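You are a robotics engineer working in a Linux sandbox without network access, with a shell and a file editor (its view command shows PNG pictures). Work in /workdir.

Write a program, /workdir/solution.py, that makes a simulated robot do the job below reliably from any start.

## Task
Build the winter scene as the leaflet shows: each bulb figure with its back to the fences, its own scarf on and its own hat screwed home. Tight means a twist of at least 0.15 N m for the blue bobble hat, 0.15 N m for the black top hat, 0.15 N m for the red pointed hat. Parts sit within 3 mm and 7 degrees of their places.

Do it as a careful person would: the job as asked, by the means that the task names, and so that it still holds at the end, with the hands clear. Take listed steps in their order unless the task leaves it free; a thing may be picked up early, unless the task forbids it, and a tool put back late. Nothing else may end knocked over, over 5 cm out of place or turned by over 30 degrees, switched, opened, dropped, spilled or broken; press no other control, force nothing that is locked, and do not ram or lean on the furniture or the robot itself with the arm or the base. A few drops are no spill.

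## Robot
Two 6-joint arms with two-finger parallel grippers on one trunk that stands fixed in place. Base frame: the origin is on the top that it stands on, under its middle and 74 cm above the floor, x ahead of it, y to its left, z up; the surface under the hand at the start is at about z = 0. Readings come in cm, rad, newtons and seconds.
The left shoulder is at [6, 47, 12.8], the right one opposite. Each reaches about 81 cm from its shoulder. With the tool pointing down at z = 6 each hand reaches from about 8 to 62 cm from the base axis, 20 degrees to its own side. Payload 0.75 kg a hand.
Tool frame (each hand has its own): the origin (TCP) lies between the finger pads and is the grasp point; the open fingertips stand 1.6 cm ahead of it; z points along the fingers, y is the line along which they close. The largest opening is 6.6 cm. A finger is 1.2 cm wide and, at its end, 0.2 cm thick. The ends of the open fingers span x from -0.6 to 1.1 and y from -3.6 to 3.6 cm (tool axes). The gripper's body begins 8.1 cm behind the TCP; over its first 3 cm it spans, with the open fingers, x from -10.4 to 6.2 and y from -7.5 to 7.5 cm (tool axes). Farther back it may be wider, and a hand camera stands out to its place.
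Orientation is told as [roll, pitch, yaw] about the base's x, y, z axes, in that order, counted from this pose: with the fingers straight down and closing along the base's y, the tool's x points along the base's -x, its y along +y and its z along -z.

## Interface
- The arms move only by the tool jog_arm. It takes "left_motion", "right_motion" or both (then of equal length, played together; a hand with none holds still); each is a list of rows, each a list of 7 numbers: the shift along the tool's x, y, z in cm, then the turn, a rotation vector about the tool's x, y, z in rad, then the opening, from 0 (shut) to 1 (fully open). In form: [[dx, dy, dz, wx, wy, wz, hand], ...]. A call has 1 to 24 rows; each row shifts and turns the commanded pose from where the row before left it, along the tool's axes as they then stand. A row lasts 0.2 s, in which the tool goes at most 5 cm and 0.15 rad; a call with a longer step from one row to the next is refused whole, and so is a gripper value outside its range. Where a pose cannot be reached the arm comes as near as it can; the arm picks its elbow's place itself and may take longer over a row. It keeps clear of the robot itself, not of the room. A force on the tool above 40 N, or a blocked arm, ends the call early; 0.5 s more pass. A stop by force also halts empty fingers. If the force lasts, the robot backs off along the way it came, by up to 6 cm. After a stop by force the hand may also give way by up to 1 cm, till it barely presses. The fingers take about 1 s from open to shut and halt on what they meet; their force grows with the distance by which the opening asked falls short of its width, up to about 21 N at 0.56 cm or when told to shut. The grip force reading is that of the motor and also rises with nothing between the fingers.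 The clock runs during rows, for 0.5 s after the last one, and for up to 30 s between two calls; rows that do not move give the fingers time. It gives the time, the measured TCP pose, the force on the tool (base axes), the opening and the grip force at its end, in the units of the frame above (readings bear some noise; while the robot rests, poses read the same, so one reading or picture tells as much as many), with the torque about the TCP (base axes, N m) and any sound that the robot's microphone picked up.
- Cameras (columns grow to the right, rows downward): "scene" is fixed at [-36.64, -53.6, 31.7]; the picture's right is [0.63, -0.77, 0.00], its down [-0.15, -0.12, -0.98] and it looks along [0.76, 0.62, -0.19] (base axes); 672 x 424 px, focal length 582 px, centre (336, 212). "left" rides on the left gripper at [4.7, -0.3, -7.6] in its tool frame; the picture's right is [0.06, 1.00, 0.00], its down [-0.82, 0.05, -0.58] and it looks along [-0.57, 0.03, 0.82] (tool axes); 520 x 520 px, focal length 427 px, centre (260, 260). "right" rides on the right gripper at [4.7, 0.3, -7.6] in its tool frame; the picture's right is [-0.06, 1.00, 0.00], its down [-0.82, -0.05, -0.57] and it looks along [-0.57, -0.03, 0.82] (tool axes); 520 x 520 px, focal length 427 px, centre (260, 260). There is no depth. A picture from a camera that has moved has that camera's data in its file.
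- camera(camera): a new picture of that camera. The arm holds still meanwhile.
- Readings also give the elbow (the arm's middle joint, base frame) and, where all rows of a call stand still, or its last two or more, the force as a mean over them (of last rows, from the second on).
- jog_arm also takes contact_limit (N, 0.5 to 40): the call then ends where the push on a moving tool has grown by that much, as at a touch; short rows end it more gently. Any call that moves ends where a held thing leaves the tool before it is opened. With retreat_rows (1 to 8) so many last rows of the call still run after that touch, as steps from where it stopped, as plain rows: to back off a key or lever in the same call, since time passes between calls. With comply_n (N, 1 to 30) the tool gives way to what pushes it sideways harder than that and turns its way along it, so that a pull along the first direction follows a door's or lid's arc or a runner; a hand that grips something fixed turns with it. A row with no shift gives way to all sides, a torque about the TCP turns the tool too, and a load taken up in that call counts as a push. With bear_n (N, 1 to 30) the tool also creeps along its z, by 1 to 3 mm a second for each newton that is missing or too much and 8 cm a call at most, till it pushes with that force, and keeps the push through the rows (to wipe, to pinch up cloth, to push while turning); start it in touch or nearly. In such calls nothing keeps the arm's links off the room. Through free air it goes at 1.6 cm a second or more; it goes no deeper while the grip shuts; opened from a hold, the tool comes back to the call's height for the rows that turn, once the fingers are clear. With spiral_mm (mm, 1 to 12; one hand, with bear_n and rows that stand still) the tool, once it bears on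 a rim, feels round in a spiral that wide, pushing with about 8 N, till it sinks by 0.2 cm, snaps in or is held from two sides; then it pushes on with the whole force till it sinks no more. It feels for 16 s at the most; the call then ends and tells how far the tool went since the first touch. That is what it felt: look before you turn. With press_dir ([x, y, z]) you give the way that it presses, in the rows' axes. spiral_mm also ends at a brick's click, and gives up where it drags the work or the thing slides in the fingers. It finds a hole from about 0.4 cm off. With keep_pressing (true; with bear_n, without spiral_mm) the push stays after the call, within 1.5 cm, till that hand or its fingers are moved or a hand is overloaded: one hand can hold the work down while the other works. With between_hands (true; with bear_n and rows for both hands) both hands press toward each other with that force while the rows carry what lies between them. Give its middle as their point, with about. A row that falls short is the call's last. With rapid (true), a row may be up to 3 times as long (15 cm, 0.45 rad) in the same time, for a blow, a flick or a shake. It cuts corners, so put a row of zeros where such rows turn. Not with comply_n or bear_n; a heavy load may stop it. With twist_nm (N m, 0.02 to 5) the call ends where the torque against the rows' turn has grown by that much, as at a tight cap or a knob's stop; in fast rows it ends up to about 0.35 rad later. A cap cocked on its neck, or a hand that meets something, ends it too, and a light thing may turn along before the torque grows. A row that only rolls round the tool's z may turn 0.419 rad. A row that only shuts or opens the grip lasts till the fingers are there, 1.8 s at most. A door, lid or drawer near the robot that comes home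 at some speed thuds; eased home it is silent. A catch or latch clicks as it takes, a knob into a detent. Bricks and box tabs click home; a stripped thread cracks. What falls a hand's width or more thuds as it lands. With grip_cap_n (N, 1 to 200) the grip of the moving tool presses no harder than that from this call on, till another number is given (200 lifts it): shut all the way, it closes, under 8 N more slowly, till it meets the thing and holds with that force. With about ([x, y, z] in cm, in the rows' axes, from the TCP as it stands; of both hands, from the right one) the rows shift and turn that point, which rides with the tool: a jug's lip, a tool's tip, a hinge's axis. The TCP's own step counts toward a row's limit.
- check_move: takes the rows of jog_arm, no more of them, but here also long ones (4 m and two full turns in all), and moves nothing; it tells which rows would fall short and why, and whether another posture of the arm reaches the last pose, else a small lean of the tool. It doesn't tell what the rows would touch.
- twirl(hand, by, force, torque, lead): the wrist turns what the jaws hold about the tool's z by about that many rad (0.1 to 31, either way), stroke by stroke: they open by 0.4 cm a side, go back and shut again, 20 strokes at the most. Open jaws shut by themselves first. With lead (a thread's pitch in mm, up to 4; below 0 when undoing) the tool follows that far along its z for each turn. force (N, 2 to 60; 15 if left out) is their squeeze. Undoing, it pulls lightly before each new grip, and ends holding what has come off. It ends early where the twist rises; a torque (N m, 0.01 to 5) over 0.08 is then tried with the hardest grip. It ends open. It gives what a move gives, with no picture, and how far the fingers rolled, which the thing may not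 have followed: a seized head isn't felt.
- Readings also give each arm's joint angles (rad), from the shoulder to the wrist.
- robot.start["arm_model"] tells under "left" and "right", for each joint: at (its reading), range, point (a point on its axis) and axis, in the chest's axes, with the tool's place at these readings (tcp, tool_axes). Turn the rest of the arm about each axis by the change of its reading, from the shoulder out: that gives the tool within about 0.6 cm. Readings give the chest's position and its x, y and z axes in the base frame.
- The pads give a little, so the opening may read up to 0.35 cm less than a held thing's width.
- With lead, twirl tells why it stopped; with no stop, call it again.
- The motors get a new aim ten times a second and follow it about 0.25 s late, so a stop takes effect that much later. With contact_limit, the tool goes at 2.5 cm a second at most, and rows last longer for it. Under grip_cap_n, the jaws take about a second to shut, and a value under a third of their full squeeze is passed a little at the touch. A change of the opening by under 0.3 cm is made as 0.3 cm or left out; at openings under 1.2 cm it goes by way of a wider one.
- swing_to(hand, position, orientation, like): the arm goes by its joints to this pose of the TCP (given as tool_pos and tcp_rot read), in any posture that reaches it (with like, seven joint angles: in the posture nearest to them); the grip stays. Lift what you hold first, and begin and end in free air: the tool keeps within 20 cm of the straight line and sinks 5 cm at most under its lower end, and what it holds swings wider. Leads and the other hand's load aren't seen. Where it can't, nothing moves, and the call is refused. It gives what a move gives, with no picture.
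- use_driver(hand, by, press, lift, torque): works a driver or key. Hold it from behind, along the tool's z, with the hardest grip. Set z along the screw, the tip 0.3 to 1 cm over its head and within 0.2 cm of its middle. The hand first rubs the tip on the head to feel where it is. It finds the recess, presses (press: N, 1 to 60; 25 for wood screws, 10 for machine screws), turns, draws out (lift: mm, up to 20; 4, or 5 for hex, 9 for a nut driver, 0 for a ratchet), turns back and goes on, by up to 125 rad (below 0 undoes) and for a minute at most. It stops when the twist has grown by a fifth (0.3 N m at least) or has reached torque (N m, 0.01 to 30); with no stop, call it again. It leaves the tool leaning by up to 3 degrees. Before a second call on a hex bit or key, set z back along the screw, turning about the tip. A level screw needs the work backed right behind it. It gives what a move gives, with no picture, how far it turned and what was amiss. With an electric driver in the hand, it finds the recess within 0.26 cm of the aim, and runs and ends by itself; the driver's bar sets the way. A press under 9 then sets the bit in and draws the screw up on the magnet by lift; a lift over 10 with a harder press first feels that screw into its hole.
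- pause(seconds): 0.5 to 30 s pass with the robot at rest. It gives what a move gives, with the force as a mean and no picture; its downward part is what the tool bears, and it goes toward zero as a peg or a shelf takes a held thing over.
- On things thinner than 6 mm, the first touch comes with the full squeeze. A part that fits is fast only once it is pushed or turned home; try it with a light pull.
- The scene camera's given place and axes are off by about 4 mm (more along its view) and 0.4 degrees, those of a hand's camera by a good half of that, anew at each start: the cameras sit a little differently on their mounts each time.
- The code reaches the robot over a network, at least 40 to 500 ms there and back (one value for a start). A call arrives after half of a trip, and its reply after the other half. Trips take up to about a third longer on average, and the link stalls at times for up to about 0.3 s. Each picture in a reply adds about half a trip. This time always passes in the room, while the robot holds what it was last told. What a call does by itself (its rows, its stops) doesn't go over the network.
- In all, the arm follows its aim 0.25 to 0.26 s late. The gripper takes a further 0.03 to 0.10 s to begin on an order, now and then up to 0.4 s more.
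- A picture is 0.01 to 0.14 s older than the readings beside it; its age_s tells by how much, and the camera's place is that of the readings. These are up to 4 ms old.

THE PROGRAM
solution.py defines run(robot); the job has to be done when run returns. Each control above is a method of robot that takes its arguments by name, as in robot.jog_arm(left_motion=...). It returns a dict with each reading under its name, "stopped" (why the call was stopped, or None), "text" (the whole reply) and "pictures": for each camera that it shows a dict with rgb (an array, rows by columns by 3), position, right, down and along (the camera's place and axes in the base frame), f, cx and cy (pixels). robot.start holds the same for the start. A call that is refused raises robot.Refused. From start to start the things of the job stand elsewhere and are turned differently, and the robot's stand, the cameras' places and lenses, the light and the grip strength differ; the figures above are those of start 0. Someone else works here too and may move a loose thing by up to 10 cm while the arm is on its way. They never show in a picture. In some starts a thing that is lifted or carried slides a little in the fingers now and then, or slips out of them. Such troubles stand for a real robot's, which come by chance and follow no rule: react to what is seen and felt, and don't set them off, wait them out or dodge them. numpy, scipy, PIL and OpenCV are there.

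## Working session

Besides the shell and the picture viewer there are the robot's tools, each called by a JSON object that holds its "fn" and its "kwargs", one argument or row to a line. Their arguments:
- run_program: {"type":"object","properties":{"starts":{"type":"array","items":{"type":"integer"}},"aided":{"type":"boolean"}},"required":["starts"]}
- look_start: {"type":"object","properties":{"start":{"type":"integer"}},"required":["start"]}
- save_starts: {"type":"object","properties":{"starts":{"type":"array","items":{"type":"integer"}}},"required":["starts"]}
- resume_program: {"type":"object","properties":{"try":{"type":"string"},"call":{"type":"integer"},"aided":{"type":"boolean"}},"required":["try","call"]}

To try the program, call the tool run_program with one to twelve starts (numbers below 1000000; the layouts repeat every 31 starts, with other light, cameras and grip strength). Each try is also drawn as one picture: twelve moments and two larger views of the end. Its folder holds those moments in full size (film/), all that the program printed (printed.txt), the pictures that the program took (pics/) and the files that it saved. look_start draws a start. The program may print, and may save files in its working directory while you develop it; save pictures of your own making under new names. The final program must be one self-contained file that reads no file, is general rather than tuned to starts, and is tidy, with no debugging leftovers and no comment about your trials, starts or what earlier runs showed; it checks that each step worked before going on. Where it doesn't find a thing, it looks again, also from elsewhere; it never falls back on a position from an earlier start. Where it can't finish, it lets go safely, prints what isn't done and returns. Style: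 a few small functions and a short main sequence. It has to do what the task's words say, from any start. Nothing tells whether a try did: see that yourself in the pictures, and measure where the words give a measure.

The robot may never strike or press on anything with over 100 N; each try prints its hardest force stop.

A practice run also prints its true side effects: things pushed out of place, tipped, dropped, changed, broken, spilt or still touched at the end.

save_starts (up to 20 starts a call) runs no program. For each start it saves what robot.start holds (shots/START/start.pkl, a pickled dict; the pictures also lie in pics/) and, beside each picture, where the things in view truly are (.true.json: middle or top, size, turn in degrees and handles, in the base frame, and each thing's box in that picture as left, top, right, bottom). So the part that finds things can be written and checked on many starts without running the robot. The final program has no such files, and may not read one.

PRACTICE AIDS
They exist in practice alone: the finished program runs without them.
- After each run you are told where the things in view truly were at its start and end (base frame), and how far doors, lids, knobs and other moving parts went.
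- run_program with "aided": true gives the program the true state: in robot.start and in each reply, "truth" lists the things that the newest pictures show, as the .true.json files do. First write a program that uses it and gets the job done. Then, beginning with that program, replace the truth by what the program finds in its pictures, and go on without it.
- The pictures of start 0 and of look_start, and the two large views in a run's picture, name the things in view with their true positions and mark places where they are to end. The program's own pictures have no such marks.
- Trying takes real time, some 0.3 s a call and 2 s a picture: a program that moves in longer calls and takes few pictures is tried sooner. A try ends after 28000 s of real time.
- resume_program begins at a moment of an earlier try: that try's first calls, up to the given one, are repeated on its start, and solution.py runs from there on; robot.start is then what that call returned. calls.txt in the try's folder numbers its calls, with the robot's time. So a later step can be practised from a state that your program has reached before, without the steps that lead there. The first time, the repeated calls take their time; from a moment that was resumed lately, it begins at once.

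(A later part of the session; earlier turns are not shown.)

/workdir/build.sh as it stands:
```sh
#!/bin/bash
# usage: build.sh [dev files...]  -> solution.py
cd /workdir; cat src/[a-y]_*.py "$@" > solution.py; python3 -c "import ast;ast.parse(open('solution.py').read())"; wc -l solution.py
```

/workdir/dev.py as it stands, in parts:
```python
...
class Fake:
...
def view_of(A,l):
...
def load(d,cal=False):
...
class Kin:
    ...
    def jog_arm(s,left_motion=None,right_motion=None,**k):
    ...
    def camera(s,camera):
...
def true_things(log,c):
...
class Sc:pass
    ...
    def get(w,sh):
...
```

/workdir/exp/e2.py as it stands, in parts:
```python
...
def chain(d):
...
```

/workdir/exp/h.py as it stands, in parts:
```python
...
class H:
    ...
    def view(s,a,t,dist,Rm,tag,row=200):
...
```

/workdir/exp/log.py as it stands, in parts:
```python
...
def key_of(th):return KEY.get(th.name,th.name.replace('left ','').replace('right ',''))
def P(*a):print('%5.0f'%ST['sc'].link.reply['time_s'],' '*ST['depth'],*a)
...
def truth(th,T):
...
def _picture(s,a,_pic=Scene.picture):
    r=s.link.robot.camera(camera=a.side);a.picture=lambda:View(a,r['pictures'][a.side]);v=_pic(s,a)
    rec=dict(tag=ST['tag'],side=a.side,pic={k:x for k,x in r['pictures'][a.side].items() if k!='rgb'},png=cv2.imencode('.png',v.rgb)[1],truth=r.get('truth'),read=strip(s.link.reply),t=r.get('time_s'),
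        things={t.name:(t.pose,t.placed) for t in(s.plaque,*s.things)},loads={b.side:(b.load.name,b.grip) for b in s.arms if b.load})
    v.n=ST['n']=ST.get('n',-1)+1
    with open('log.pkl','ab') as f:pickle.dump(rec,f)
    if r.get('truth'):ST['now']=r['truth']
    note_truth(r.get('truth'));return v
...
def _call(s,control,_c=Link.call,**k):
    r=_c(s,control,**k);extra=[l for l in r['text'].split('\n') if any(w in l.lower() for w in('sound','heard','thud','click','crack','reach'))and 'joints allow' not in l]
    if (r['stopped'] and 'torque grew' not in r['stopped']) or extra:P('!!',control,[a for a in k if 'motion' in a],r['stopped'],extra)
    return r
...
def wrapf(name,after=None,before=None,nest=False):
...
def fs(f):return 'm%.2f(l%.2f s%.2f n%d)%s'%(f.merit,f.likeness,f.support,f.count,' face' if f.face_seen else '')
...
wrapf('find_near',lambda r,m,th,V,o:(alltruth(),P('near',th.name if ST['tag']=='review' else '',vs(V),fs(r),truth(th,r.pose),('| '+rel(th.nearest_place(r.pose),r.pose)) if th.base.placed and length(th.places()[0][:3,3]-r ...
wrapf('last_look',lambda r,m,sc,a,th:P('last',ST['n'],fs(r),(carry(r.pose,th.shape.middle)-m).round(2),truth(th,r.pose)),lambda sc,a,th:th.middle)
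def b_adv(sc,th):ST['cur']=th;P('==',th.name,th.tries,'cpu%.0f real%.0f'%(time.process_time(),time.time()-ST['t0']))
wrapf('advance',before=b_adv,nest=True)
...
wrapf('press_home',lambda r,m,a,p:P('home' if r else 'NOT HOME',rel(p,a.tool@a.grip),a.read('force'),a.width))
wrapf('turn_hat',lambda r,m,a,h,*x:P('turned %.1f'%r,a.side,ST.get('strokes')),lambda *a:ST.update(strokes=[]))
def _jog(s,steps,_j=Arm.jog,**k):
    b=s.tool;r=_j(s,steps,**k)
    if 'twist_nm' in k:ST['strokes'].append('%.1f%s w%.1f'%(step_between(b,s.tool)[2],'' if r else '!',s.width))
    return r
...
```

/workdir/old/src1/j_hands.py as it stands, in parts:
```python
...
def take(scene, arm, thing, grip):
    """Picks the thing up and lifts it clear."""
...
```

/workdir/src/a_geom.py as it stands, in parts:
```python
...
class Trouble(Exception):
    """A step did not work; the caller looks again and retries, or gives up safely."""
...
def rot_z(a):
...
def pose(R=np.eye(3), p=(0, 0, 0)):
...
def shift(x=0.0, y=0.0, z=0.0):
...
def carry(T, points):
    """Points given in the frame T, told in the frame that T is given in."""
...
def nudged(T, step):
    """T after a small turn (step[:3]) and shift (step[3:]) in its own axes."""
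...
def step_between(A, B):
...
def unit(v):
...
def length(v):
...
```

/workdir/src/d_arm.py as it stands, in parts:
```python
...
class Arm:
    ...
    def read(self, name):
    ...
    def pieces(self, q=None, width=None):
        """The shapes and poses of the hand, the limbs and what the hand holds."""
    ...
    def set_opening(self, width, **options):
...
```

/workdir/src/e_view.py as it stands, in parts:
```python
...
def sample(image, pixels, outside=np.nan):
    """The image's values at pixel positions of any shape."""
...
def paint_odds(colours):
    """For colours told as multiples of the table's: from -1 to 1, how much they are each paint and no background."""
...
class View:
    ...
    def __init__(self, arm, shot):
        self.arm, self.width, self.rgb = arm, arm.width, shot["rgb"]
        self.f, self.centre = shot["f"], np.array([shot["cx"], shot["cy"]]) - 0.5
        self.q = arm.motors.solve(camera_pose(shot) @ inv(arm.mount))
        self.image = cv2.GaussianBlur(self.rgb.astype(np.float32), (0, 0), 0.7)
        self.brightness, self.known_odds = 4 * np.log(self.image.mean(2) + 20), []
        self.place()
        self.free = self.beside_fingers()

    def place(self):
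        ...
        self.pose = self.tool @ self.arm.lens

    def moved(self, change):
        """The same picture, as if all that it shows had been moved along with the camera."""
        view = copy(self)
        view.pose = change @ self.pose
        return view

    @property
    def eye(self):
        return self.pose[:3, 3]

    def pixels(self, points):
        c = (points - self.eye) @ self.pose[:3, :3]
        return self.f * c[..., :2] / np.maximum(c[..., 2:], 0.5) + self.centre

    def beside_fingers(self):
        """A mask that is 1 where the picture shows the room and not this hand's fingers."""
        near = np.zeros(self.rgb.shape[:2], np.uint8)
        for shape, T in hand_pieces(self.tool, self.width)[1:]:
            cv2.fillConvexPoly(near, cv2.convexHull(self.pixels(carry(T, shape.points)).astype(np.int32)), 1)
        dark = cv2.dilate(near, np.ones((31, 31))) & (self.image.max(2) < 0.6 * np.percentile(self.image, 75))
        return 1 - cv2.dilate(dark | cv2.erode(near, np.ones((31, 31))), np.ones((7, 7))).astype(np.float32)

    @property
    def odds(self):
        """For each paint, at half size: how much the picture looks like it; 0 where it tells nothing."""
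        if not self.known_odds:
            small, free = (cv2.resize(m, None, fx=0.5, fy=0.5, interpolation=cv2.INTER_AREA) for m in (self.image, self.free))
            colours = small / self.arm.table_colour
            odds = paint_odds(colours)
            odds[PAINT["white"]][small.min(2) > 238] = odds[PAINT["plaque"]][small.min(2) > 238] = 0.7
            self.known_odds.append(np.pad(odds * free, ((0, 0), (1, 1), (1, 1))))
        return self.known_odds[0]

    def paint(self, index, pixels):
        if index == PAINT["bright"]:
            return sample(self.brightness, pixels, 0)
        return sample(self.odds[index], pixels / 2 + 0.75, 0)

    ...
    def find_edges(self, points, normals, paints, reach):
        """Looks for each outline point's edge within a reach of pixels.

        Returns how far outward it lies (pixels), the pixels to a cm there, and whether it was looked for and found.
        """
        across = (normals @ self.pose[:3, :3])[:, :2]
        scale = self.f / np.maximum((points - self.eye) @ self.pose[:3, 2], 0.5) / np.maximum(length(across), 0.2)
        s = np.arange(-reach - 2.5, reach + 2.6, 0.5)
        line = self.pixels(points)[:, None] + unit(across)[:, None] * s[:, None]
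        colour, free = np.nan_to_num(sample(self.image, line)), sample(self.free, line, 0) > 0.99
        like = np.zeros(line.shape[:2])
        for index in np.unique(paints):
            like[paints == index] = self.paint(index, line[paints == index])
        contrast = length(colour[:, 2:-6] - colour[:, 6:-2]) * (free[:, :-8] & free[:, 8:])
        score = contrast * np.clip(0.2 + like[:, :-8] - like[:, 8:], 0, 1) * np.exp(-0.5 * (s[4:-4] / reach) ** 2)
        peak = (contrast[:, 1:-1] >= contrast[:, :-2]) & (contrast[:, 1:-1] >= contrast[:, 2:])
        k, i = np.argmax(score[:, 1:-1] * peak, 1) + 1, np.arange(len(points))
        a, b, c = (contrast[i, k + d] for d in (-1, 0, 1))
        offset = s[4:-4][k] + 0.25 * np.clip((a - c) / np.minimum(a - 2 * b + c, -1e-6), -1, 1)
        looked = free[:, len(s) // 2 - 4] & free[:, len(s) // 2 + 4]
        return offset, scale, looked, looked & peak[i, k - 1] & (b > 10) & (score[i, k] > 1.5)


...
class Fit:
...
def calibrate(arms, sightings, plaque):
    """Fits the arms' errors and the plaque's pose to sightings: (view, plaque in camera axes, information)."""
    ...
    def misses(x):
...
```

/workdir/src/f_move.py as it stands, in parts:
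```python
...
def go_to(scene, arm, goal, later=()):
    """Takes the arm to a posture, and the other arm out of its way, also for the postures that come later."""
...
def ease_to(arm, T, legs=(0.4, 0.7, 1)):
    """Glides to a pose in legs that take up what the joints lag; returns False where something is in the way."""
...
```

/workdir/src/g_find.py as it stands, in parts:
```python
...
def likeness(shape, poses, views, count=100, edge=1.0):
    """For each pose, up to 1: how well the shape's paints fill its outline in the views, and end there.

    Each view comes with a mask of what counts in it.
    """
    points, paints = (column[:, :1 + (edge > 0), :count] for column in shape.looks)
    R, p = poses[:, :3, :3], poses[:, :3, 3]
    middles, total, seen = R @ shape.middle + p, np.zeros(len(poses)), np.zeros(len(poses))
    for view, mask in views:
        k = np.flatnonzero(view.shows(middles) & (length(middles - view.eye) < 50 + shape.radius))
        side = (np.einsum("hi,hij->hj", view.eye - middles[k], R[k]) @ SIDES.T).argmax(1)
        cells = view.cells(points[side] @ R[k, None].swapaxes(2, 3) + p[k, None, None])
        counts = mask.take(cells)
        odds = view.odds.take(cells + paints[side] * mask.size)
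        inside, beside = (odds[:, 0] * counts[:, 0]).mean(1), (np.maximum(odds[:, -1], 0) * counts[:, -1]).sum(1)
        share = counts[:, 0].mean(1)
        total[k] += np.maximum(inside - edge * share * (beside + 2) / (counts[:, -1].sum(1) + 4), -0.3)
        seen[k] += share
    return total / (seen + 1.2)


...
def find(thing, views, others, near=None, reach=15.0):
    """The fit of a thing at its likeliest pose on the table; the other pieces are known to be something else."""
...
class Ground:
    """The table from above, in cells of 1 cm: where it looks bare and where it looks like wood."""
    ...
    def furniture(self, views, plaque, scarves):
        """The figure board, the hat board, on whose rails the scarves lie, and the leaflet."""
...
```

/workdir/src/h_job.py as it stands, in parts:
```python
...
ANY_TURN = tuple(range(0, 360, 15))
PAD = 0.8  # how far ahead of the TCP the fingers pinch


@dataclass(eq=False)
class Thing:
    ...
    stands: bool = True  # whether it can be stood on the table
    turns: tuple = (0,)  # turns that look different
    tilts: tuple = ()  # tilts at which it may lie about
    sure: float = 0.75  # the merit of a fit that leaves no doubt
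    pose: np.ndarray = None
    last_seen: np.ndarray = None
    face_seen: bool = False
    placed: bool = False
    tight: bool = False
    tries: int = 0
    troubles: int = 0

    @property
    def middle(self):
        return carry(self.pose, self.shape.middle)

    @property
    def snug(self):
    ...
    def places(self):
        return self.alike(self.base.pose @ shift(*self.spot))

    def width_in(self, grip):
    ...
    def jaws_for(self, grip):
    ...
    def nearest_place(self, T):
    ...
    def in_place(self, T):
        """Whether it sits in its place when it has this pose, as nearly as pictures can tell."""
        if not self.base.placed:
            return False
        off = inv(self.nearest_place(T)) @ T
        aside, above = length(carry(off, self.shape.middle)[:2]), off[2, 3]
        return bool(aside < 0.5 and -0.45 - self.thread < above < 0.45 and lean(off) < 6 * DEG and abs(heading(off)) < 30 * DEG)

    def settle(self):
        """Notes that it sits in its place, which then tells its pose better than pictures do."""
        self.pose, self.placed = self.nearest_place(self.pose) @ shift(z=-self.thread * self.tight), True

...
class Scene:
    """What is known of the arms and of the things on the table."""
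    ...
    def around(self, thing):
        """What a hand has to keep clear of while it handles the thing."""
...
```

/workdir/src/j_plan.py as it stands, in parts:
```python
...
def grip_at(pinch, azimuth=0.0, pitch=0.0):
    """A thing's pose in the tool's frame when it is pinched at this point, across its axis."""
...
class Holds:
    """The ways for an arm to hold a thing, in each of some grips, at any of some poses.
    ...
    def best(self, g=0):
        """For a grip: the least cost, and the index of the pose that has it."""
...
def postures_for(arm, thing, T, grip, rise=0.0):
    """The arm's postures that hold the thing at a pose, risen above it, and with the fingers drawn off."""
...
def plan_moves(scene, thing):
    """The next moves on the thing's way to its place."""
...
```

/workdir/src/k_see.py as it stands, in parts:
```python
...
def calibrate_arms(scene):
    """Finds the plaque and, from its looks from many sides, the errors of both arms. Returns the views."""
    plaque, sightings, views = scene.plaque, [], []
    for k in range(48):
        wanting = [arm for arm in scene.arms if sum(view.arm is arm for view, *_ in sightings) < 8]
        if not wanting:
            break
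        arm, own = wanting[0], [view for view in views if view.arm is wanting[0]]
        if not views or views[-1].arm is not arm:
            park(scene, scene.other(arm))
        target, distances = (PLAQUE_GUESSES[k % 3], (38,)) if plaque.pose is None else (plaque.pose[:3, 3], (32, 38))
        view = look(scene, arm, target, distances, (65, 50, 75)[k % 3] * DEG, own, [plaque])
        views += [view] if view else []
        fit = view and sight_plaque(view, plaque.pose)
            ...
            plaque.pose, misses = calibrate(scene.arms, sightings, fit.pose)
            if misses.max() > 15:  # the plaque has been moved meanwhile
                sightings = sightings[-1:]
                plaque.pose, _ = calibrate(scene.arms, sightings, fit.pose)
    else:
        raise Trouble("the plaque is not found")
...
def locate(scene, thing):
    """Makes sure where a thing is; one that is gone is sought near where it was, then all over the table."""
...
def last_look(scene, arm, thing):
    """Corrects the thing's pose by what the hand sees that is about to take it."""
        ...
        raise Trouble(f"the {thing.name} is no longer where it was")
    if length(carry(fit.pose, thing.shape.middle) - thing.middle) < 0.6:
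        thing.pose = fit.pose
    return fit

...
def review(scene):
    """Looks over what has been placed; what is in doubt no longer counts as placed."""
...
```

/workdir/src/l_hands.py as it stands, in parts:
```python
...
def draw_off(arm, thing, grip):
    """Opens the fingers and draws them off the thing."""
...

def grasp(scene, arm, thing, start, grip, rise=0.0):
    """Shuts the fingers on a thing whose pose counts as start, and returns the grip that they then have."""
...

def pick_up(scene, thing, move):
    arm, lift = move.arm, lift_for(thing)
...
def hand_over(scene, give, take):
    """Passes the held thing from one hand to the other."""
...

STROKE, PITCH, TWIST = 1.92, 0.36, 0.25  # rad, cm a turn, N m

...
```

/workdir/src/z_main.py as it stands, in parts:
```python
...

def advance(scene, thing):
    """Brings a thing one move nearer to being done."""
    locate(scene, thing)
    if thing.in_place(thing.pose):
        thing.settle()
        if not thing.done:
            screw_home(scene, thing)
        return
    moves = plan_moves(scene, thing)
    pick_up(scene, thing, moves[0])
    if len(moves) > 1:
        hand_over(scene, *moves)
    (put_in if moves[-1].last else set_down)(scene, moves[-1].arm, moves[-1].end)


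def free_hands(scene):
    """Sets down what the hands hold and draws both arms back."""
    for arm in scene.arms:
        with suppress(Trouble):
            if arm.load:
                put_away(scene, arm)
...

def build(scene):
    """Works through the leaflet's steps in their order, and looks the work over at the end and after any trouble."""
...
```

```bash
cd /workdir; cat exp/m4.py | cut -c1-400; grep -l "twirl" runs/*/calls.txt; for d in $(grep -l "twirl" runs/*/calls.txt); do dd=$(dirname $d); echo $dd; grep -A1 -h "roll\|twist" $dd/out.txt $dd/printed.txt 2>/dev/null | cut -c1-420 | head -20; done
```

```text
def screw(sc,name,base,**kw):
    th=sc.things[name];base=sc.things[base];best=None
    for a in sc.arms:
        for az in range(0,360,20):
            g=grip_for(th,az*DEG,0);qs=postures_at(a,th,th.pose,g)
            if qs:
                c=strain(a,qs)+.1*abs(qs[0][5])
                if best is None or c<best[0]:best=(c,a,g)
    c,arm,grip=best;sc.last=sc.other(arm);park(sc,sc.last);arm.ref=None
    T=th.pose@inv(grip);before=backed_off(th,T,grip);arm.set_opening(jaws_for(th));go_to(sc,arm,before)
    for k in(.6,.3):glide(arm,nudged(T,k*step_between(T,before)),.7,still=1);arm.learn()
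    glide(arm,T,.7,still=1);print('at',rel(T,arm.tool),arm.q)
    V=watch(sc,arm,[th.middle],[th,base],1);print(tr('hat'),tr('bulb'))
    for k in range(6):
        t=sc.link.reply['time_s'];r=sc.link.call('twirl',hand=arm.side,**kw);print('%.0fs'%(r['time_s']-t),r['text'].split('\n')[-3:],r['stopped'],arm.width,rel(T,arm.tool),arm.q,arm.read('ft_torque'),r.get('sound'),[k for k in r if 'left' not in k and 'right' not in k] if k==0 else '');sc.picture(sc.last);print('  ',tr('hat'),tr('bulb'),tr('plaque'))
        if r['stopped']:
            kw['stops']=kw.get('stops',0)+1
            if kw.pop('stops') and k and 0:break
    arm.forget_aim();arm.set_opening(jaws_for(th));glide(arm,backed_off(th,arm.tool,grip),.8)
def run(robot):
    sc=setup(robot);B=('penguin','snowman','elf')
    try:
        insert(sc,'snowman',[PLAQUE.POCKETS[1]],(0,));insert(sc,'elf',[PLAQUE.POCKETS[2]],(0,))
        insert(sc,'red scarf',[(0,0)],range(0,360,20),11.5,.15,.3,'snowman')
        insert(sc,'top hat',[(0,0)],range(0,360,20),11.5,.07,.3,'snowman')
        screw(sc,'top hat','snowman',by=3.2,force=15,torque=.2,lead=3)
        insert(sc,'bobble hat',[(0,0)],range(0,360,20),11.5,.07,.3,'elf')
        screw(sc,'bobble hat','elf',by=6.4,force=15,torque=.3,lead=3)
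    finally:done()
runs/029_start3/calls.txt
runs/031_start3/calls.txt
runs/029_start3
['chest axes: [[1.0, 0.0, 0.0], [0.0, 1.0, 0.0], [0.0, 0.0, 1.0]]', 'fingers rolled: 1.99', 'strokes: 2', 'stopped: the grip shut on nothing'] the grip shut on nothing 2.44 [  1.08 -11.46 -25.44] d[ 0.11 -1.15 -2.54] tilt 25.8 yaw -52.7
  truth [([18.9, 16.4, 3.4], 60.0, 127)] [([24.1, 12.6, 0.9], -7.0, 0)]
--
['chest axes: [[1.0, 0.0, 0.0], [0.0, 1.0, 0.0], [0.0, 0.0, 1.0]]', 'fingers rolled: 0.0', 'strokes: 0', 'stopped: the grip shut on nothing'] the grip shut on nothing 0.0 [  0.4  -12.62 -26.42] d[ 0.04 -1.26 -2.64] tilt 35.1 yaw -75.7
  truth [([18.9, 16.4, 3.4], 60.0, 127)] [([24.1, 12.6, 0.9], -7.0, 0)]
--
['chest axes: [[1.0, 0.0, 0.0], [0.0, 1.0, 0.0], [0.0, 0.0, 1.0]]', 'fingers rolled: 0.0', 'strokes: 0', 'stopped: the jaws are shut, and hold nothing'] the jaws are shut, and hold nothing 0.0 [  0.53 -12.59 -26.62] d[ 0.05 -1.26 -2.66] tilt 35.1 yaw -75.7
  truth [([18.9, 16.4, 3.4], 60.0, 127)] [([24.1, 12.6, 0.9], -7.0, 0)]
--
['chest axes: [[1.0, 0.0, 0.0], [0.0, 1.0, 0.0], [0.0, 0.0, 1.0]]', 'fingers rolled: 0.0', 'strokes: 0', 'stopped: the jaws are shut, and hold nothing'] the jaws are shut, and hold nothing 0.0 [  0.73 -12.67 -26.82] d[ 0.07 -1.27 -2.68] tilt 35.1 yaw -75.7
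  truth [([18.9, 16.4, 3.4], 60.0, 127)] [([24.1, 12.6, 0.9], -7.0, 0)]
--
['chest axes: [[1.0, 0.0, 0.0], [0.0, 1.0, 0.0], [0.0, 0.0, 1.0]]', 'fingers rolled: 0.0', 'strokes: 0', 'stopped: the jaws are shut, and hold nothing'] the jaws are shut, and hold nothing 0.0 [  0.75 -12.45 -27.11] d[ 0.07 -1.24 -2.71] tilt 35.1 yaw -75.7
  truth [([18.9, 16.4, 3.4], 60.0, 127)] [([24.1, 12.6, 0.9], -7.0, 0)]
--
['chest axes: [[1.0, 0.0, 0.0], [0.0, 1.0, 0.0], [0.0, 0.0, 1.0]]', 'fingers rolled: 0.559', 'strokes: 4', 'stopped: the arm has no room for the strokes'] the arm has no room for the strokes 3.4 [-25.88  -2.61 -12.28] d[-2.59 -0.26 -1.23] tilt 16.4 yaw -49.8
  truth [([26.8, 9.5, 12.7], 135.0, 17)] [([24.0, 12.6, 0.9], -7.0, 0)]
--
['chest axes: [[1.0, 0.0, 0.0], [0.0, 1.0, 0.0], [0.0, 0.0, 1.0]]', 'fingers rolled: 0.0', 'strokes: 0', 'stopped: the grip shut on nothing'] the grip shut on nothing 0.0 [-31.    -3.87 -14.16] d[-3.1  -0.39 -1.42] tilt 16.5 yaw -50.8
  truth [([28.6, 11.0, 11.9], 125.0, 27)] [([24.0, 12.6, 0.9], -7.0, 0)]
runs/031_start3
60s ['chest axes: [[1.0, 0.0, 0.0], [0.0, 1.0, 0.0], [0.0, 0.0, 1.0]]', 'fingers rolled: 3.194', 'strokes: 4'] None 6.6 d[-0.15 -0.09  1.62] tilt 1.2 yaw 86.4 [ 1.14  0.25  1.64 -0.04  1.27 -1.54] [ 0.08 -0.01  0.06] None ['stopped', 'text', 'time_s', 'chest position', 'chest axes', 'fingers rolled', 'strokes', 'truth', 'pictures']
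   [([49.7, -29.8, 3.1], 16.0, 0), ([23.7, 9.8, 12.3], 166.0, 0), ([48.3, -14.0, 2.2], 66.0, 111), ([37.0, -22.5, 0.8], -90.0, 0)] [([44.7, 37.3, 6.6], -92.0, 0), ([23.7, 9.8, 6.5], -9.0, 0), ([32.6, 8.7, 6.5], -7.0, 0)] [([24.1, 12.6, 0.9], -7.0, 0)]
60s ['fingers rolled: 1.082', 'strokes: 3', 'stopped: the grip shut on nothing'] the grip shut on nothing 4.24 d[-0.12 -0.11  3.62] tilt 3.0 yaw 174.1 [ 1.15  0.29  1.65 -0.06  1.25 -3.05] [-0.05 -0.02  0.06] None 
   [([49.7, -29.8, 3.1], 16.0, 0), ([23.4, 9.6, 12.2], 112.0, 2), ([48.3, -14.0, 2.2], 66.0, 111), ([37.0, -22.5, 0.8], -90.0, 0)] [([44.7, 37.3, 6.6], -92.0, 0), ([23.6, 9.7, 6.5], -6.0, 2), ([32.6, 8.7, 6.5], -7.0, 0)] [([24.1, 12.6, 0.9], -7.0, 0)]
2s ['fingers rolled: 0.0', 'strokes: 0', 'stopped: the jaws are shut, and hold nothing'] the jaws are shut, and hold nothing 4.08 d[-0.07  0.1   3.51] tilt 3.2 yaw 173.9 [ 1.15  0.29  1.65 -0.06  1.25 -3.05] [-0.07 -0.03 -0.08] None 
   [([49.7, -29.8, 3.1], 16.0, 0), ([23.7, 9.8, 12.2], 112.0, 0), ([48.3, -14.0, 2.2], 66.0, 111), ([37.0, -22.5, 0.8], -90.0, 0)] [([44.7, 37.3, 6.6], -92.0, 0), ([23.7, 9.8, 6.4], -6.0, 0), ([32.6, 8.7, 6.5], -7.0, 0)] [([24.1, 12.6, 0.9], -7.0, 0)]
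2s ['fingers rolled: 0.0', 'strokes: 0', 'stopped: the jaws are shut, and hold nothing'] the jaws are shut, and hold nothing 4.0 d[-0.06  0.12  3.45] tilt 3.2 yaw 173.8 [ 1.15  0.28  1.65 -0.06  1.25 -3.05] [ 0.09 -0.03 -0.01] None 
   [([49.7, -29.8, 3.1], 16.0, 0), ([23.7, 9.8, 12.2], 112.0, 0), ([48.3, -14.0, 2.2], 66.0, 111), ([37.0, -22.5, 0.8], -90.0, 0)] [([44.7, 37.3, 6.6], -92.0, 0), ([23.7, 9.8, 6.4], -6.0, 0), ([32.6, 8.7, 6.5], -7.0, 0)] [([24.1, 12.6, 0.9], -7.0, 0)]
2s ['fingers rolled: 0.0', 'strokes: 0', 'stopped: the jaws are shut, and hold nothing'] the jaws are shut, and hold nothing 3.96 d[-0.08  0.14  3.4 ] tilt 3.2 yaw 173.8 [ 1.15  0.28  1.65 -0.06  1.25 -3.05] [ 0.06 -0.06  0.02] None 
   [([49.7, -29.8, 3.1], 16.0, 0), ([23.8, 9.8, 12.2], 112.0, 1), ([48.3, -14.0, 2.2], 66.0, 111), ([37.0, -22.5, 0.8], -90.0, 0)] [([44.7, 37.3, 6.6], -92.0, 0), ([23.7, 9.8, 6.5], -6.0, 1), ([32.6, 8.7, 6.5], -7.0, 0)] [([24.1, 12.6, 0.9], -7.0, 0)]
2s ['fingers rolled: 0.0', 'strokes: 0', 'stopped: the jaws are shut, and hold nothing'] the jaws are shut, and hold nothing 3.92 d[-0.11  0.13  3.35] tilt 3.1 yaw 173.9 [ 1.15  0.28  1.65 -0.06  1.25 -3.05] [ 0.02 -0.13 -0.05] None 
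   [([49.7, -29.8, 3.1], 16.0, 0), ([23.8, 9.8, 12.2], 112.0, 1), ([48.3, -14.0, 2.2], 66.0, 111), ([37.0, -22.5, 0.8], -90.0, 0)] [([44.7, 37.3, 6.6], -92.0, 0), ([23.7, 9.8, 6.5], -6.0, 1), ([32.6, 8.7, 6.5], -7.0, 0)] [([24.1, 12.6, 0.9], -7.0, 0)]
```

```bash
cd /workdir; cat > solution.py <<'E'
import numpy as np,sys
def run(robot):
    sys.stdout=open('out.txt','w',buffering=1)
    def tr():
        T=robot.camera(camera='scene')['truth'];return ' '.join('%s %s %d t%d'%(t['name'][:3],t['centre'],t['yaw'],t['tilt']) for t in {t['name']:t for t in T if any(w in t['name'] for w in('bobble','penguin'))}.values())
    Z=[0]*7
    def jog(rows,show=True,**k):
        r=robot.jog_arm(left_motion=rows,**k);print((r['stopped'] or '')[:18],'q',r['left_joint angles'][-1],'w',r['left_grip_width'],'tq',r['left_ft_torque'][2],tr() if show else '');return r
    r=jog([[0,0,.0046,0,0,.08,0]]*10,twist_nm=.1);print([k for k in r if 'left' in k],r['left_grip_force'])
    for k in range(30):
        r=jog([[0,0,.001,0,0,.025,0],Z,Z],k%3==0)
        if r['left_ft_torque'][2]>.35:break
    print('back',tr())
    for k in range(14):jog([[0,0,0,0,0,-.025,0],Z,Z],k%3==0)
    print('again')
    jog([[0,0,0,0,0,-.05,0]]*6)
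    jog([Z[:6]+[5.15/6.6]]);jog([Z])
    jog([[0,0,.0046,0,0,.08,0]]*24,twist_nm=.1)
    for k in range(8):jog([[0,0,.001,0,0,.025,0],Z,Z],k%2==0)
E
python3 - <<'E'
import pickle,glob
for d in sorted(glob.glob('/workdir/runs/03[13]_*')+glob.glob('/workdir/runs/029*')):
    try:
        f=open(d+'/log.pkl','rb');L=[]
        while True:
            try:x=pickle.load(f);L+=x if isinstance(x,list) else [x]
            except EOFError:break
        print(d,{s:max(l['read'].get(s+'_grip_force',0) for l in L) for s in('left','right')})
    except Exception as e:print(d,e)
E
```

```text
/workdir/runs/029_start1 {'left': 33.4, 'right': 32.8}
/workdir/runs/029_start3 {'left': 33.4, 'right': 33.4}
/workdir/runs/031_start3 {'left': 33.0, 'right': 33.3}
/workdir/runs/033_start1 {'left': 33.8, 'right': 33.1}
/workdir/runs/033_start5 {'left': 29.5, 'right': 29.5}
/workdir/runs/033_start7 {'left': 28.4, 'right': 28.9}
```

{"fn": "resume_program", "kwargs": {
  "try": "033_start5",
  "call": 471,
  "aided": true
}}

```text
start 5: the program ran to its end; ended at 1048 s after 68 calls; force stops 0; side effects: snow hat0 is still touched; picture: runs/037_start5/film.png
truly, at the start (base frame, cm): pale blue plaque middle [31.0, 2.9, 0.9], turned -172.0 degrees; penguin bulb middle [44.0, 32.5, 6.6], turned -90.0 degrees; yellow scarf ring middle [31.0, -35.3, 2.0], turned 90.0 degrees; snowman bulb middle [48.3, 24.4, 6.6], turned -165.0 degrees; red scarf ring middle [31.0, -19.7, 2.0], turned 90.0 degrees; elf bulb middle [44.0, 40.0, 6.6], turned -90.0 degrees; purple scarf ring middle [31.0, -27.5, 2.0], turned 90.0 degrees; wooden fir tree middle [35.0, 40.5, 5.7], turned 90.0 degrees; craft stick fence middle [28.0, 38.5, 4.0], turned -90.0 degrees; wooden fir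 tree middle [40.2, 22.0, 5.7], turned -105.0 degrees; craft stick fence middle [28.0, 26.5, 4.0], turned -90.0 degrees; blue bobble hat middle [50.5, -16.4, 2.8], turned -88.0 degrees; black top hat middle [49.8, -31.4, 2.5], turned -116.0 degrees; red pointed hat middle [41.1, -21.1, 2.2], turned 112.0 degrees; figure board middle [37.0, 32.5, 1.2], turned -90.0 degrees; hat board middle [37.0, -27.5, 0.8], turned -90.0 degrees
truly, at the end (base frame, cm): pale blue plaque middle [31.0, 2.9, 0.9], turned -172.0 degrees; penguin bulb middle [39.5, 7.0, 6.5], turned -175.0 degrees; yellow scarf ring middle [39.5, 7.0, 7.5], turned 75.0 degrees; snowman bulb middle [30.6, 5.7, 6.5], turned -171.0 degrees; elf bulb middle [21.7, 4.4, 6.5], turned -172.0 degrees; purple scarf ring middle [21.7, 4.3, 7.4], turned 11.0 degrees; wooden fir tree middle [35.0, 40.5, 5.7], turned 90.0 degrees; craft stick fence middle [28.0, 38.5, 4.0], turned -90.0 degrees; wooden fir tree middle [40.2, 22.0, 5.7], turned -105.0 degrees; craft stick fence middle [28.0, 26.5, 4.0], turned -90.0 degrees; blue bobble hat middle [39.5, 7.1, 12.4], turned 5.0 degrees; black top hat middle [49.8, -31.4, 2.5], turned -116.0 degrees; red pointed hat middle [41.1, -21.1, 2.2], turned 112.0 degrees; winter scene leaflet middle [63.0, 2.5, 13.3], turned -90.0 degrees; figure board middle [37.0, 32.5, 1.2], turned -90.0 degrees; yellow t-shirt middle [43.2, -51.9, 3.1], its own corners (two of the hem, then the upper outer ends) [[44.3, -55.1, 0.9], [45.0, -52.5, 0.1], [51.8, -46.1, 0.1], [33.2, -54.6, 0.2]], the middle of its top edge [41.5, -47.5, 0.2], 21% lying open
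```

```bash
cd /workdir; cat runs/037_start5/out.txt | sed 's/pen \[/P[/; s/blu \[/H[/'
```

```text
 q 0.171 w 3.33 tq 0.12 P[39.5, 7.1, 6.5] -174 t1 H[39.5, 7.2, 12.4] 33 t1
['left_tool_pos', 'left_tcp_rot', 'left_force', 'left_ft_torque', 'left_grip_width', 'left_grip_force', 'left_joint angles', 'left_elbow', "left joints allow a turn about the tool's z of"] 29.2
 q 0.148 w 3.33 tq 0.14 P[39.5, 7.0, 6.5] -174 t1 H[39.5, 7.1, 12.4] 32 t1
 q 0.119 w 3.33 tq 0.13 
 q 0.098 w 3.33 tq 0.14 
 q 0.073 w 3.33 tq 0.13 P[39.5, 7.0, 6.5] -174 t1 H[39.5, 7.1, 12.4] 28 t1
 q 0.047 w 3.33 tq 0.17 
 q 0.023 w 3.33 tq 0.18 
 q -0.002 w 3.33 tq 0.15 P[39.5, 7.0, 6.5] -174 t1 H[39.4, 7.1, 12.4] 24 t1
 q -0.026 w 3.33 tq 0.17 
 q -0.052 w 3.33 tq 0.24 
 q -0.079 w 3.33 tq 0.2 P[39.4, 7.1, 6.5] -174 t1 H[39.4, 7.1, 12.4] 19 t1
 q -0.099 w 3.33 tq 0.21 
 q -0.122 w 3.33 tq 0.21 
 q -0.147 w 3.33 tq 0.25 P[39.4, 7.1, 6.5] -174 t1 H[39.4, 7.2, 12.4] 16 t1
 q -0.173 w 3.33 tq 0.28 
 q -0.195 w 3.33 tq 0.27 
 q -0.22 w 3.33 tq 0.28 P[39.5, 7.0, 6.5] -174 t1 H[39.5, 7.1, 12.4] 12 t1
 q -0.244 w 3.33 tq 0.28 
 q -0.271 w 3.34 tq 0.32 
 q -0.293 w 3.34 tq 0.36 P[39.5, 7.0, 6.5] -175 t1 H[39.5, 7.1, 12.4] 8 t1
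back P[39.5, 7.0, 6.5] -175 t1 H[39.5, 7.1, 12.4] 8 t1
 q -0.288 w 3.34 tq 0.0 P[39.5, 7.0, 6.5] -174 t1 H[39.5, 7.1, 12.4] 8 t1
 q -0.267 w 3.34 tq -0.07 
 q -0.239 w 3.33 tq -0.11 
 q -0.216 w 3.33 tq -0.12 P[39.5, 7.0, 6.5] -171 t1 H[39.4, 7.2, 12.4] 12 t1
 q -0.197 w 3.33 tq -0.11 
 q -0.173 w 3.33 tq -0.28 
 q -0.15 w 3.33 tq -0.34 P[39.5, 7.0, 6.5] -169 t1 H[39.5, 7.1, 12.4] 14 t1
 q -0.122 w 3.33 tq -0.32 
 q -0.101 w 3.33 tq -0.32 
 q -0.075 w 3.33 tq -0.29 P[39.4, 7.0, 6.5] -169 t1 H[39.4, 7.1, 12.4] 18 t1
 q -0.047 w 3.33 tq -0.32 
 q -0.023 w 3.33 tq -0.29 
 q 0.0 w 3.33 tq -0.28 P[39.4, 7.0, 6.5] -169 t0 H[39.4, 7.1, 12.4] 22 t0
 q 0.026 w 3.33 tq -0.23 
again
 q 0.328 w 3.33 tq -0.12 P[39.4, 7.0, 6.5] -169 t1 H[39.4, 7.1, 12.4] 41 t1
 q 0.328 w 5.13 tq -0.03 P[39.5, 7.0, 6.5] -169 t0 H[39.5, 7.0, 12.4] 40 t0
 q 0.328 w 3.33 tq -0.01 P[39.5, 7.0, 6.5] -169 t0 H[39.5, 7.0, 12.4] 40 t0
stopped in row 7 ( q -0.122 w 3.33 tq -0.09 P[39.5, 7.0, 6.5] -173 t0 H[39.5, 7.0, 12.4] 15 t0
 q -0.14 w 3.33 tq 0.13 P[39.5, 7.0, 6.5] -174 t0 H[39.5, 7.0, 12.4] 14 t0
 q -0.155 w 3.33 tq 0.26 
 q -0.178 w 3.33 tq 0.28 P[39.5, 7.0, 6.5] -174 t0 H[39.5, 7.0, 12.4] 12 t0
 q -0.202 w 3.33 tq 0.33 
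 q -0.234 w 3.33 tq 0.34 P[39.5, 7.0, 6.5] -174 t0 H[39.5, 7.1, 12.4] 9 t0
 q -0.255 w 3.33 tq 0.36 
 q -0.281 w 3.33 tq 0.4 P[39.5, 7.0, 6.5] -174 t0 H[39.5, 7.1, 12.4] 6 t0
 q -0.302 w 3.33 tq 0.36 
```

```bash
cd /workdir; cp -r src old/src_0310; cat > _c.py <<'E'
import re
def sub(f,a,b,n=1):
    s=open(f).read();assert s.count(a)>=1,(f,a);assert n==0 or s.count(a)==n,(f,a,s.count(a));open(f,'w').write(s.replace(a,b))
E
cp _c.py ed.py; cat > _c.py <<'E'
from ed import sub
f='src/e_view.py'
sub(f,'''        self.image = cv2.GaussianBlur(self.rgb.astype(np.float32), (0, 0), 0.7)
        self.brightness, self.known_odds = 4 * np.log(self.image.mean(2) + 20), []
        self.place()
''','''        self.known_odds = []
        self.place()
''')
sub(f,'''    def pixels(self, points):
''','''    @property
    def image(self):
        return cv2.GaussianBlur(self.rgb.astype(np.float32), (0, 0), 0.7)

    @property
    def brightness(self):
        return 4 * np.log(cv2.transform(self.image, np.ones((1, 3)) / 3) + 20)

    def pixels(self, points):
''')
sub(f,'''        """For each paint, at half size: how much the picture looks like it; 0 where it tells nothing."""''','''        """For each paint, at half size and in percent: how much the picture looks like it; 0 where it tells nothing."""''')
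sub(f,'''            colours = small / self.arm.table_colour
            odds = paint_odds(colours)
''','''            odds = paint_odds(small / self.arm.table_colour)
''')
sub(f,'np.pad(odds * free, ((0, 0), (1, 1), (1, 1))))','np.pad(np.round(100 * odds * free).astype(np.int8), ((0, 0), (1, 1), (1, 1))))')
sub(f,'sample(self.odds[index], pixels / 2 + 0.75, 0)','sample(self.odds[index] / np.float32(100), pixels / 2 + 0.75, 0)')
sub(f,'colour, free = np.nan_to_num(sample(self.image, line)), sample','colour, free = sample(self.image, line, 0), sample')
f='src/g_find.py'
sub(f,'odds = view.odds.take(cells + paints[side] * mask.size)','odds = view.odds.take(cells + paints[side] * mask.size) / np.float32(100)')

f='src/h_job.py'
sub(f,'''PAD = 0.8  # how far ahead of the TCP the fingers pinch
''','''PAD = 0.8  # how far ahead of the TCP the fingers pinch
PITCH = 0.36 / (2 * np.pi)  # how far a hat goes down for each rad
''')
sub(f,'''    tight: bool = False
''','''    turned: float = 0.0  # how far it has been screwed on, in rad
    tight: bool = False
''')
sub(f,'''    @property
    def done(self):''','''    @property
    def sunk(self):
        return np.clip(self.turned * PITCH, 0, self.thread)

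    @property
    def done(self):''')
sub(f,'''self.base.pose @ shift(*self.spot))''','''self.base.pose @ shift(*self.spot) @ shift(z=-self.sunk))''')
sub(f,'aside < 0.5 and -0.45 - self.thread < above < 0.45 and','aside < 0.5 and abs(above) < 0.45 and')
sub(f,'self.nearest_place(self.pose) @ shift(z=-self.thread * self.tight), True','self.nearest_place(self.pose), True')

f='src/k_see.py'
sub(f,'''    if length(carry(fit.pose, thing.shape.middle) - thing.middle) < 0.6:
        thing.pose = fit.pose
''','''    moved, sight = carry(fit.pose, thing.shape.middle) - thing.middle, unit(thing.middle - views[0].eye)
    across = moved - (moved @ sight) * sight  # a single picture tells distance badly
    if length(across) < 0.6:
        thing.pose = shift(*across) @ thing.pose
''')
sub(f,'''    plaque, sightings, views = scene.plaque, [], []
''','''    plaque, sightings, views, odd = scene.plaque, [], [], False
''')
sub(f,'''            if misses.max() > 15:  # the plaque has been moved meanwhile
                sightings = sightings[-1:]
                plaque.pose, _ = calibrate(scene.arms, sightings, fit.pose)
''','''            if misses.max() > 15:  # once, the sighting is bad; twice running, the plaque has been moved
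                sightings = sightings[-1:] if odd else sightings[:-1]
                plaque.pose, _ = calibrate(scene.arms, sightings, plaque.pose)
            odd = misses.max() > 15 and not odd
''')

f='src/l_hands.py'
s=open(f).read()
a=s.index('def grasp(');b=s.index('def pick_up(')
s=s[:a]+'''def approach(scene, arm, thing, start, grip, rise=0.0):
    """Brings the open fingers before a thing whose pose counts as start; returns that pose as the hand then sees it."""
    turn = inv(thing.pose) @ start
    *later, off = postures_for(arm, thing, start, grip, rise)
    arm.set_opening(thing.jaws_for(grip))
    go_to(scene, arm, off, later)
    if thing is not scene.plaque:
        last_look(scene, arm, thing)
    return thing.pose @ turn


def pinch(arm, thing, start, grip, legs=(0.4, 0.7, 1)):
    """Brings the fingers round the thing and shuts them; returns the grip that they then have."""
    T = start @ inv(grip)
    if ease_to(arm, T, legs):
        miss = step_between(arm.tool, T)
        arm.set_opening(0)
        if abs(arm.width - thing.width_in(grip)) < 0.45:
            return nudged(np.eye(4), miss * [0, 1, 0, 1, 0, 1]) @ grip
    draw_off(arm, thing, grip)
    raise Trouble(f"the fingers have missed the {thing.name}")


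def grasp(scene, arm, thing, start, grip, rise=0.0):
    return pinch(arm, thing, approach(scene, arm, thing, start, grip, rise), grip)


'''+s[b:]
a=s.index('STROKE, PITCH, TWIST')
s=s[:a]+'''STROKE = 1.92
SEATED, TIGHT = 0.09, 0.21  # N m; the fingers would slip round a hat, and lever it aside, at about 0.33


def screwing_hold(scene, hat):
    """The arm and the grip with which the hat is best turned from straight above, through a whole stroke."""
    options = []
    for arm in scene.arms:
        outward = np.arctan2(*(hat.middle - arm.chain.shoulder)[1::-1])
        grips = [grip_at((0, 0, 1.75), outward + share * STROKE) for share in (0.5, 0.25, 0, -0.25, -0.5)]
        holds = Holds(arm, hat, [shift(*hat.pose[:3, 3])], grips, hat.sunk - hat.thread, scene.around(hat), 0)
        options.append((max(holds.best(g)[0] for g in range(len(grips))), arm, grips[0]))
    cost, arm, grip = min(options, key=lambda option: option[0])
    if cost == np.inf:
        raise Trouble(f"no hand reaches the {hat.name} from above")
    return arm, grip


def stroke(arm, hat, grip, angle, twist):
    """Takes the hat anew, turns it by the angle and lets go; returns whether the twist has ended the stroke early."""
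    start = pose(rot_z(-STROKE * (angle < 0)), hat.pose[:3, 3])
    back = step_between(arm.tool, start @ inv(grip))
    arm.jog([back * [0, 0, 0.125, 0, 0, 0]] * 8)
    pinch(arm, hat, start, grip, (1,) if length(back[3:]) < 1 else (0.4, 0.7, 1))
    before, sunk = arm.tool, hat.sunk
    arm.jog([np.array([0, 0, 1, 0, 0, PITCH]) * angle / 24] * 24, twist_nm=twist)
    held_fast = "torque" in (arm.link.reply["stopped"] or "")
    hat.turned += step_between(before, arm.tool)[2]
    hat.pose = shift(z=sunk - hat.sunk) @ hat.pose
    arm.set_opening(hat.jaws_for(grip))
    return held_fast


def screw_home(scene, hat):
    """Screws the hat on, quickly down to its seat and then slowly till it is tight. One that jams early is undone."""
    arm, grip = screwing_hold(scene, hat)
    approach(scene, arm, hat, shift(*hat.pose[:3, 3]), grip)
    whole, fast = hat.thread / PITCH, False
    while not fast and hat.turned < 2 * whole:
        fast = stroke(arm, hat, grip, STROKE, SEATED) and stroke(arm, hat, grip, 0.45, TIGHT)
    hat.placed, hat.tight = False, fast and hat.turned > 0.8 * whole
    for _ in range(0 if hat.tight else 1 + int(min(hat.turned, whole) / STROKE)):
        stroke(arm, hat, grip, -STROKE, 2 * TIGHT)
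    draw_off(arm, hat, grip)
    if not hat.tight:
        hat.turned = 0.0
        raise Trouble(f"the {hat.name} has not taken its thread")
'''
open(f,'w').write(s)

f='src/z_main.py'
s=open(f).read()
a=s.index('def advance(');b=s.index('def free_hands(')
s=s[:a]+'''def advance(scene, thing):
    """Brings a thing one move nearer to being done; returns whether it had to be touched."""
    locate(scene, thing)
    if thing.in_place(thing.pose):
        thing.settle()
        if thing.done:
            return False
        screw_home(scene, thing)
    elif thing.turned > 1:
        raise Trouble(f"the {thing.name} is out of place together with its figure")
    else:
        moves = plan_moves(scene, thing)
        pick_up(scene, thing, moves[0])
        if len(moves) > 1:
            hand_over(scene, *moves)
        (put_in if moves[-1].last else set_down)(scene, moves[-1].arm, moves[-1].end)
    return True


'''+s[b:]
a=s.index('def build(');b=s.index('def run(')
s=s[:a]+'''def next_thing(scene):
    """Of the earliest step that is not finished, the part that has given the least trouble."""
    for step in scene.steps:
        undone = [thing for thing in step if not thing.done]
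        if undone:
            return min(undone, key=lambda thing: thing.troubles)
    return None


def build(scene):
    """Works through the leaflet's steps in their order, and looks the work over at the end and after any trouble."""
    touched = False
    while touched or next_thing(scene):
        thing = next_thing(scene)
        if not thing:
            review(scene)
            touched = False
        elif thing.troubles > 5 or thing.tries > 14:
            return
        else:
            thing.tries += 1
            try:
                touched |= advance(scene, thing)
            except Trouble as trouble:
                print(f"Trying again: {trouble}.")
                thing.troubles += 1
                free_hands(scene)
                review(scene)


'''+s[b:]
open(f,'w').write(s)

f='exp/log.py'
sub(f,"wrapf('turn_hat',lambda r,m,a,h,*x:P('turned %.1f'%r,a.side,ST.get('strokes')),lambda *a:ST.update(strokes=[]))","""def a_stroke(r,m,a,h,g,ang,tw):
    if r or abs(ang)<1 or ang<0:P('turned %.2f of %.2f -> %.1f'%(h.turned-m,ang,h.turned),a.side,r,ST['strokes'][-2:])
wrapf('stroke',a_stroke,lambda a,h,*x:h.turned);ST['strokes']=[]""")
sub(f,"ST['strokes'].append('%.1f%s w%.1f'%(step_between(b,s.tool)[2],'' if r else '!',s.width))","ST['strokes'].append('%s w%.2f tq%.2f'%('' if r else (s.link.reply['stopped'] or '')[14:90],s.width,s.read('ft_torque')[2]))")
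sub(f,"P('last',ST['n'],fs(r),(carry(r.pose,th.shape.middle)-m).round(2),truth(th,r.pose))","P('last',ST['n'],fs(r),(th.middle-m).round(2),truth(th,th.pose))")
sub(f,"""def b_adv(sc,th):ST['cur']=th;P('==',th.name,th.tries,'cpu%.0f real%.0f'%(time.process_time(),time.time()-ST['t0']))""","""import resource
def b_adv(sc,th):
    ST['cur']=th;P('==',th.name,th.tries,'cpu%.0f real%.0f mem%d call%d'%(time.process_time(),time.time()-ST['t0'],resource.getrusage(0).ru_maxrss/1024,ST['calls']))
    A=('errors','sag','way','aim','opening','table_colour','booked')
    with open('states.pkl','ab') as f:pickle.dump(dict(call=ST['calls'],thing=th.name,G=ST['G'],truth=ST['truth'],arms=[{k:getattr(a,k) for k in A} for a in sc.arms],room=sc.ground.room,furniture=[T for _,T in sc.furniture],
        things=[{k:getattr(t,k) for k in('pose','last_seen','face_seen','placed','turned','tight','tries','troubles')} for t in(sc.plaque,*sc.things)]),f)
ST['calls']=0""")
sub(f,"    r=s.link.robot.camera(camera=a.side);","    ST['calls']+=1;r=s.link.robot.camera(camera=a.side);")
sub(f,"    r=_c(s,control,**k);","    ST['calls']+=1;r=_c(s,control,**k);")
E
python3 _c.py && grep -n "def pinch\|pinch(" src/*.py | head -20; head -5 runs/033_start5/calls.txt | cut -c1-200; grep -c camera runs/033_start5/calls.txt; sed -n 1,200p exp/q1.py | cut -c1-250
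```

```text
src/l_hands.py:30:def pinch(arm, thing, start, grip, legs=(0.4, 0.7, 1)):
src/l_hands.py:43:    return pinch(arm, thing, approach(scene, arm, thing, start, grip, rise), grip)
src/l_hands.py:218:    pinch(arm, hat, start, grip, (1,) if length(back[3:]) < 1 else (0.4, 0.7, 1))
1 3.4 s jog_arm
2 6.4 s jog_arm
3 6.5 s camera
4 13.2 s jog_arm
5 13.3 s camera
400
from dev import *
for n in eval(sys.argv[1]):
    A,log,c=load(f'data/{n}',cal=True);V=[view_of(A,l) for l in log];sc=Scene(Fake(pickle.load(open(f'data/{n}/start.pkl','rb'))));sc.plaque.pose=c['plaque'];t0=time.time()
    TT=true_things(log,c);sc.ground=Ground(V);sc.furniture=sc.ground.furniture(V,c['plaque']);out=[]
    for (sh,T),k in zip(sc.furniture,('figure b','hat board','leaflet')):
        t=[t for t in TT if t[0]==k]
        out.append('%s %s %.0f'%(k[0],(carry(T,sh.middle)-t[0][3]['centre'])[:2].round(1),wrap(heading(T)/DEG-t[0][3]['yaw'],180 if k=='leaflet' else 360)) if t else k[0]+'?')
    print(n,len(V),*out,'%.0fs'%(time.time()-t0));out=[]
    by={t.name:t for t in sc.things}
    for name in('yellow scarf','red scarf','purple scarf','bobble hat','pointed hat','left tree','right tree','elf','snowman','penguin','top hat','left fence','right fence'):
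        th=by[name];f=find(th,V,sc.pieces(),sc.furniture['scarf' in name or 'hat' in name][1][:3,3],18);again=f.merit<(.55 if 'fence' in name else .8);f=max(f,find(th,V,sc.pieces()),key=lambda f:f.merit) if again else f;th.pose=f.pose;t=min((t for t 
        e=length(th.middle-carry(t[2],th.shape.middle)) if t else -1
        s='%s %.2f e%.1f'%(name[:3]+name[-5:][:0],f.merit,e)+'*'*int(again)
        if t and abs(lean(f.pose)/DEG-t[3]['tilt'])>4:s+=' TILT %.0f/%d'%(lean(f.pose)/DEG,t[3]['tilt'])
        if t and len(th.turns)>1 and t[3]['tilt']<5 and (f.face_seen or 'fence' in name):s+=' y%.0f'%wrap((heading(f.pose)-heading(t[2]))/DEG,360 if th.shape.marks else 180)
        out.append(s)
    print('   ',' | '.join(out),'%.0fs'%(time.time()-t0),flush=True);del V
```

```bash
cd /workdir; sed -i 's/def pinch(arm/def take_hold(arm/; s/return pinch(arm, thing, approach/return take_hold(arm, thing, approach/; s/^    pinch(arm, hat, start/    take_hold(arm, hat, start/' src/l_hands.py
cat > exp/q1.py <<'E'
from dev import *
import resource
for n in eval(sys.argv[1]):
    A,log,c=load(f'data/{n}',cal=True);V=[view_of(A,l) for l in log];sc=Scene(Fake(pickle.load(open(f'data/{n}/start.pkl','rb'))));sc.plaque.pose=c['plaque'];t0=time.time()
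    TT=true_things(log,c);sc.ground=Ground(V);sc.furniture=[];out=[]
    by={t.name:t for t in sc.things}
    for name in('yellow scarf','red scarf','purple scarf','bobble hat','pointed hat','left tree','right tree','elf','snowman','penguin','top hat','left fence','right fence'):
        th=by[name]
        if name=='bobble hat':sc.furniture=sc.ground.furniture(V,c['plaque'],np.median([t.middle for t in sc.steps[1]],0))
        f=find(th,V,sc.pieces(),*((sc.furniture[not th.snug][1][:3,3],18) if sc.furniture else ()));th.pose=f.pose
        t=min((t for t in TT if t[0] in key_of(th)),key=lambda t:length(th.middle-carry(t[2],th.shape.middle)),default=None)
        out.append('%s %.2f e%.1f'%(name[:3],f.merit,length(th.middle-carry(t[2],th.shape.middle)) if t else -1))
    print(n,len(V),' | '.join(out),'%.0fs'%(time.time()-t0),resource.getrusage(0).ru_maxrss//1024,flush=True);del V
E
ls data; cp exp/q1.py _c.py; python3 _c.py "[$(ls data | head -1)]"; ./build.sh src/z_main.py exp/log.py
```

```text
0
1
12
14
15
16
2
3
4
5
6
7
8
0 34 yel 1.34 e0.2 | red 1.35 e0.1 | pur 1.36 e0.1 | bob 1.23 e0.3 | poi 1.25 e0.1 | lef 1.25 e0.2 | rig 1.10 e0.3 | elf 0.99 e0.2 | sno 1.08 e0.2 | pen 0.90 e0.2 | top 1.21 e0.1 | lef 0.85 e0.7 | rig 0.86 e0.2 32s 287
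2270 solution.py
```

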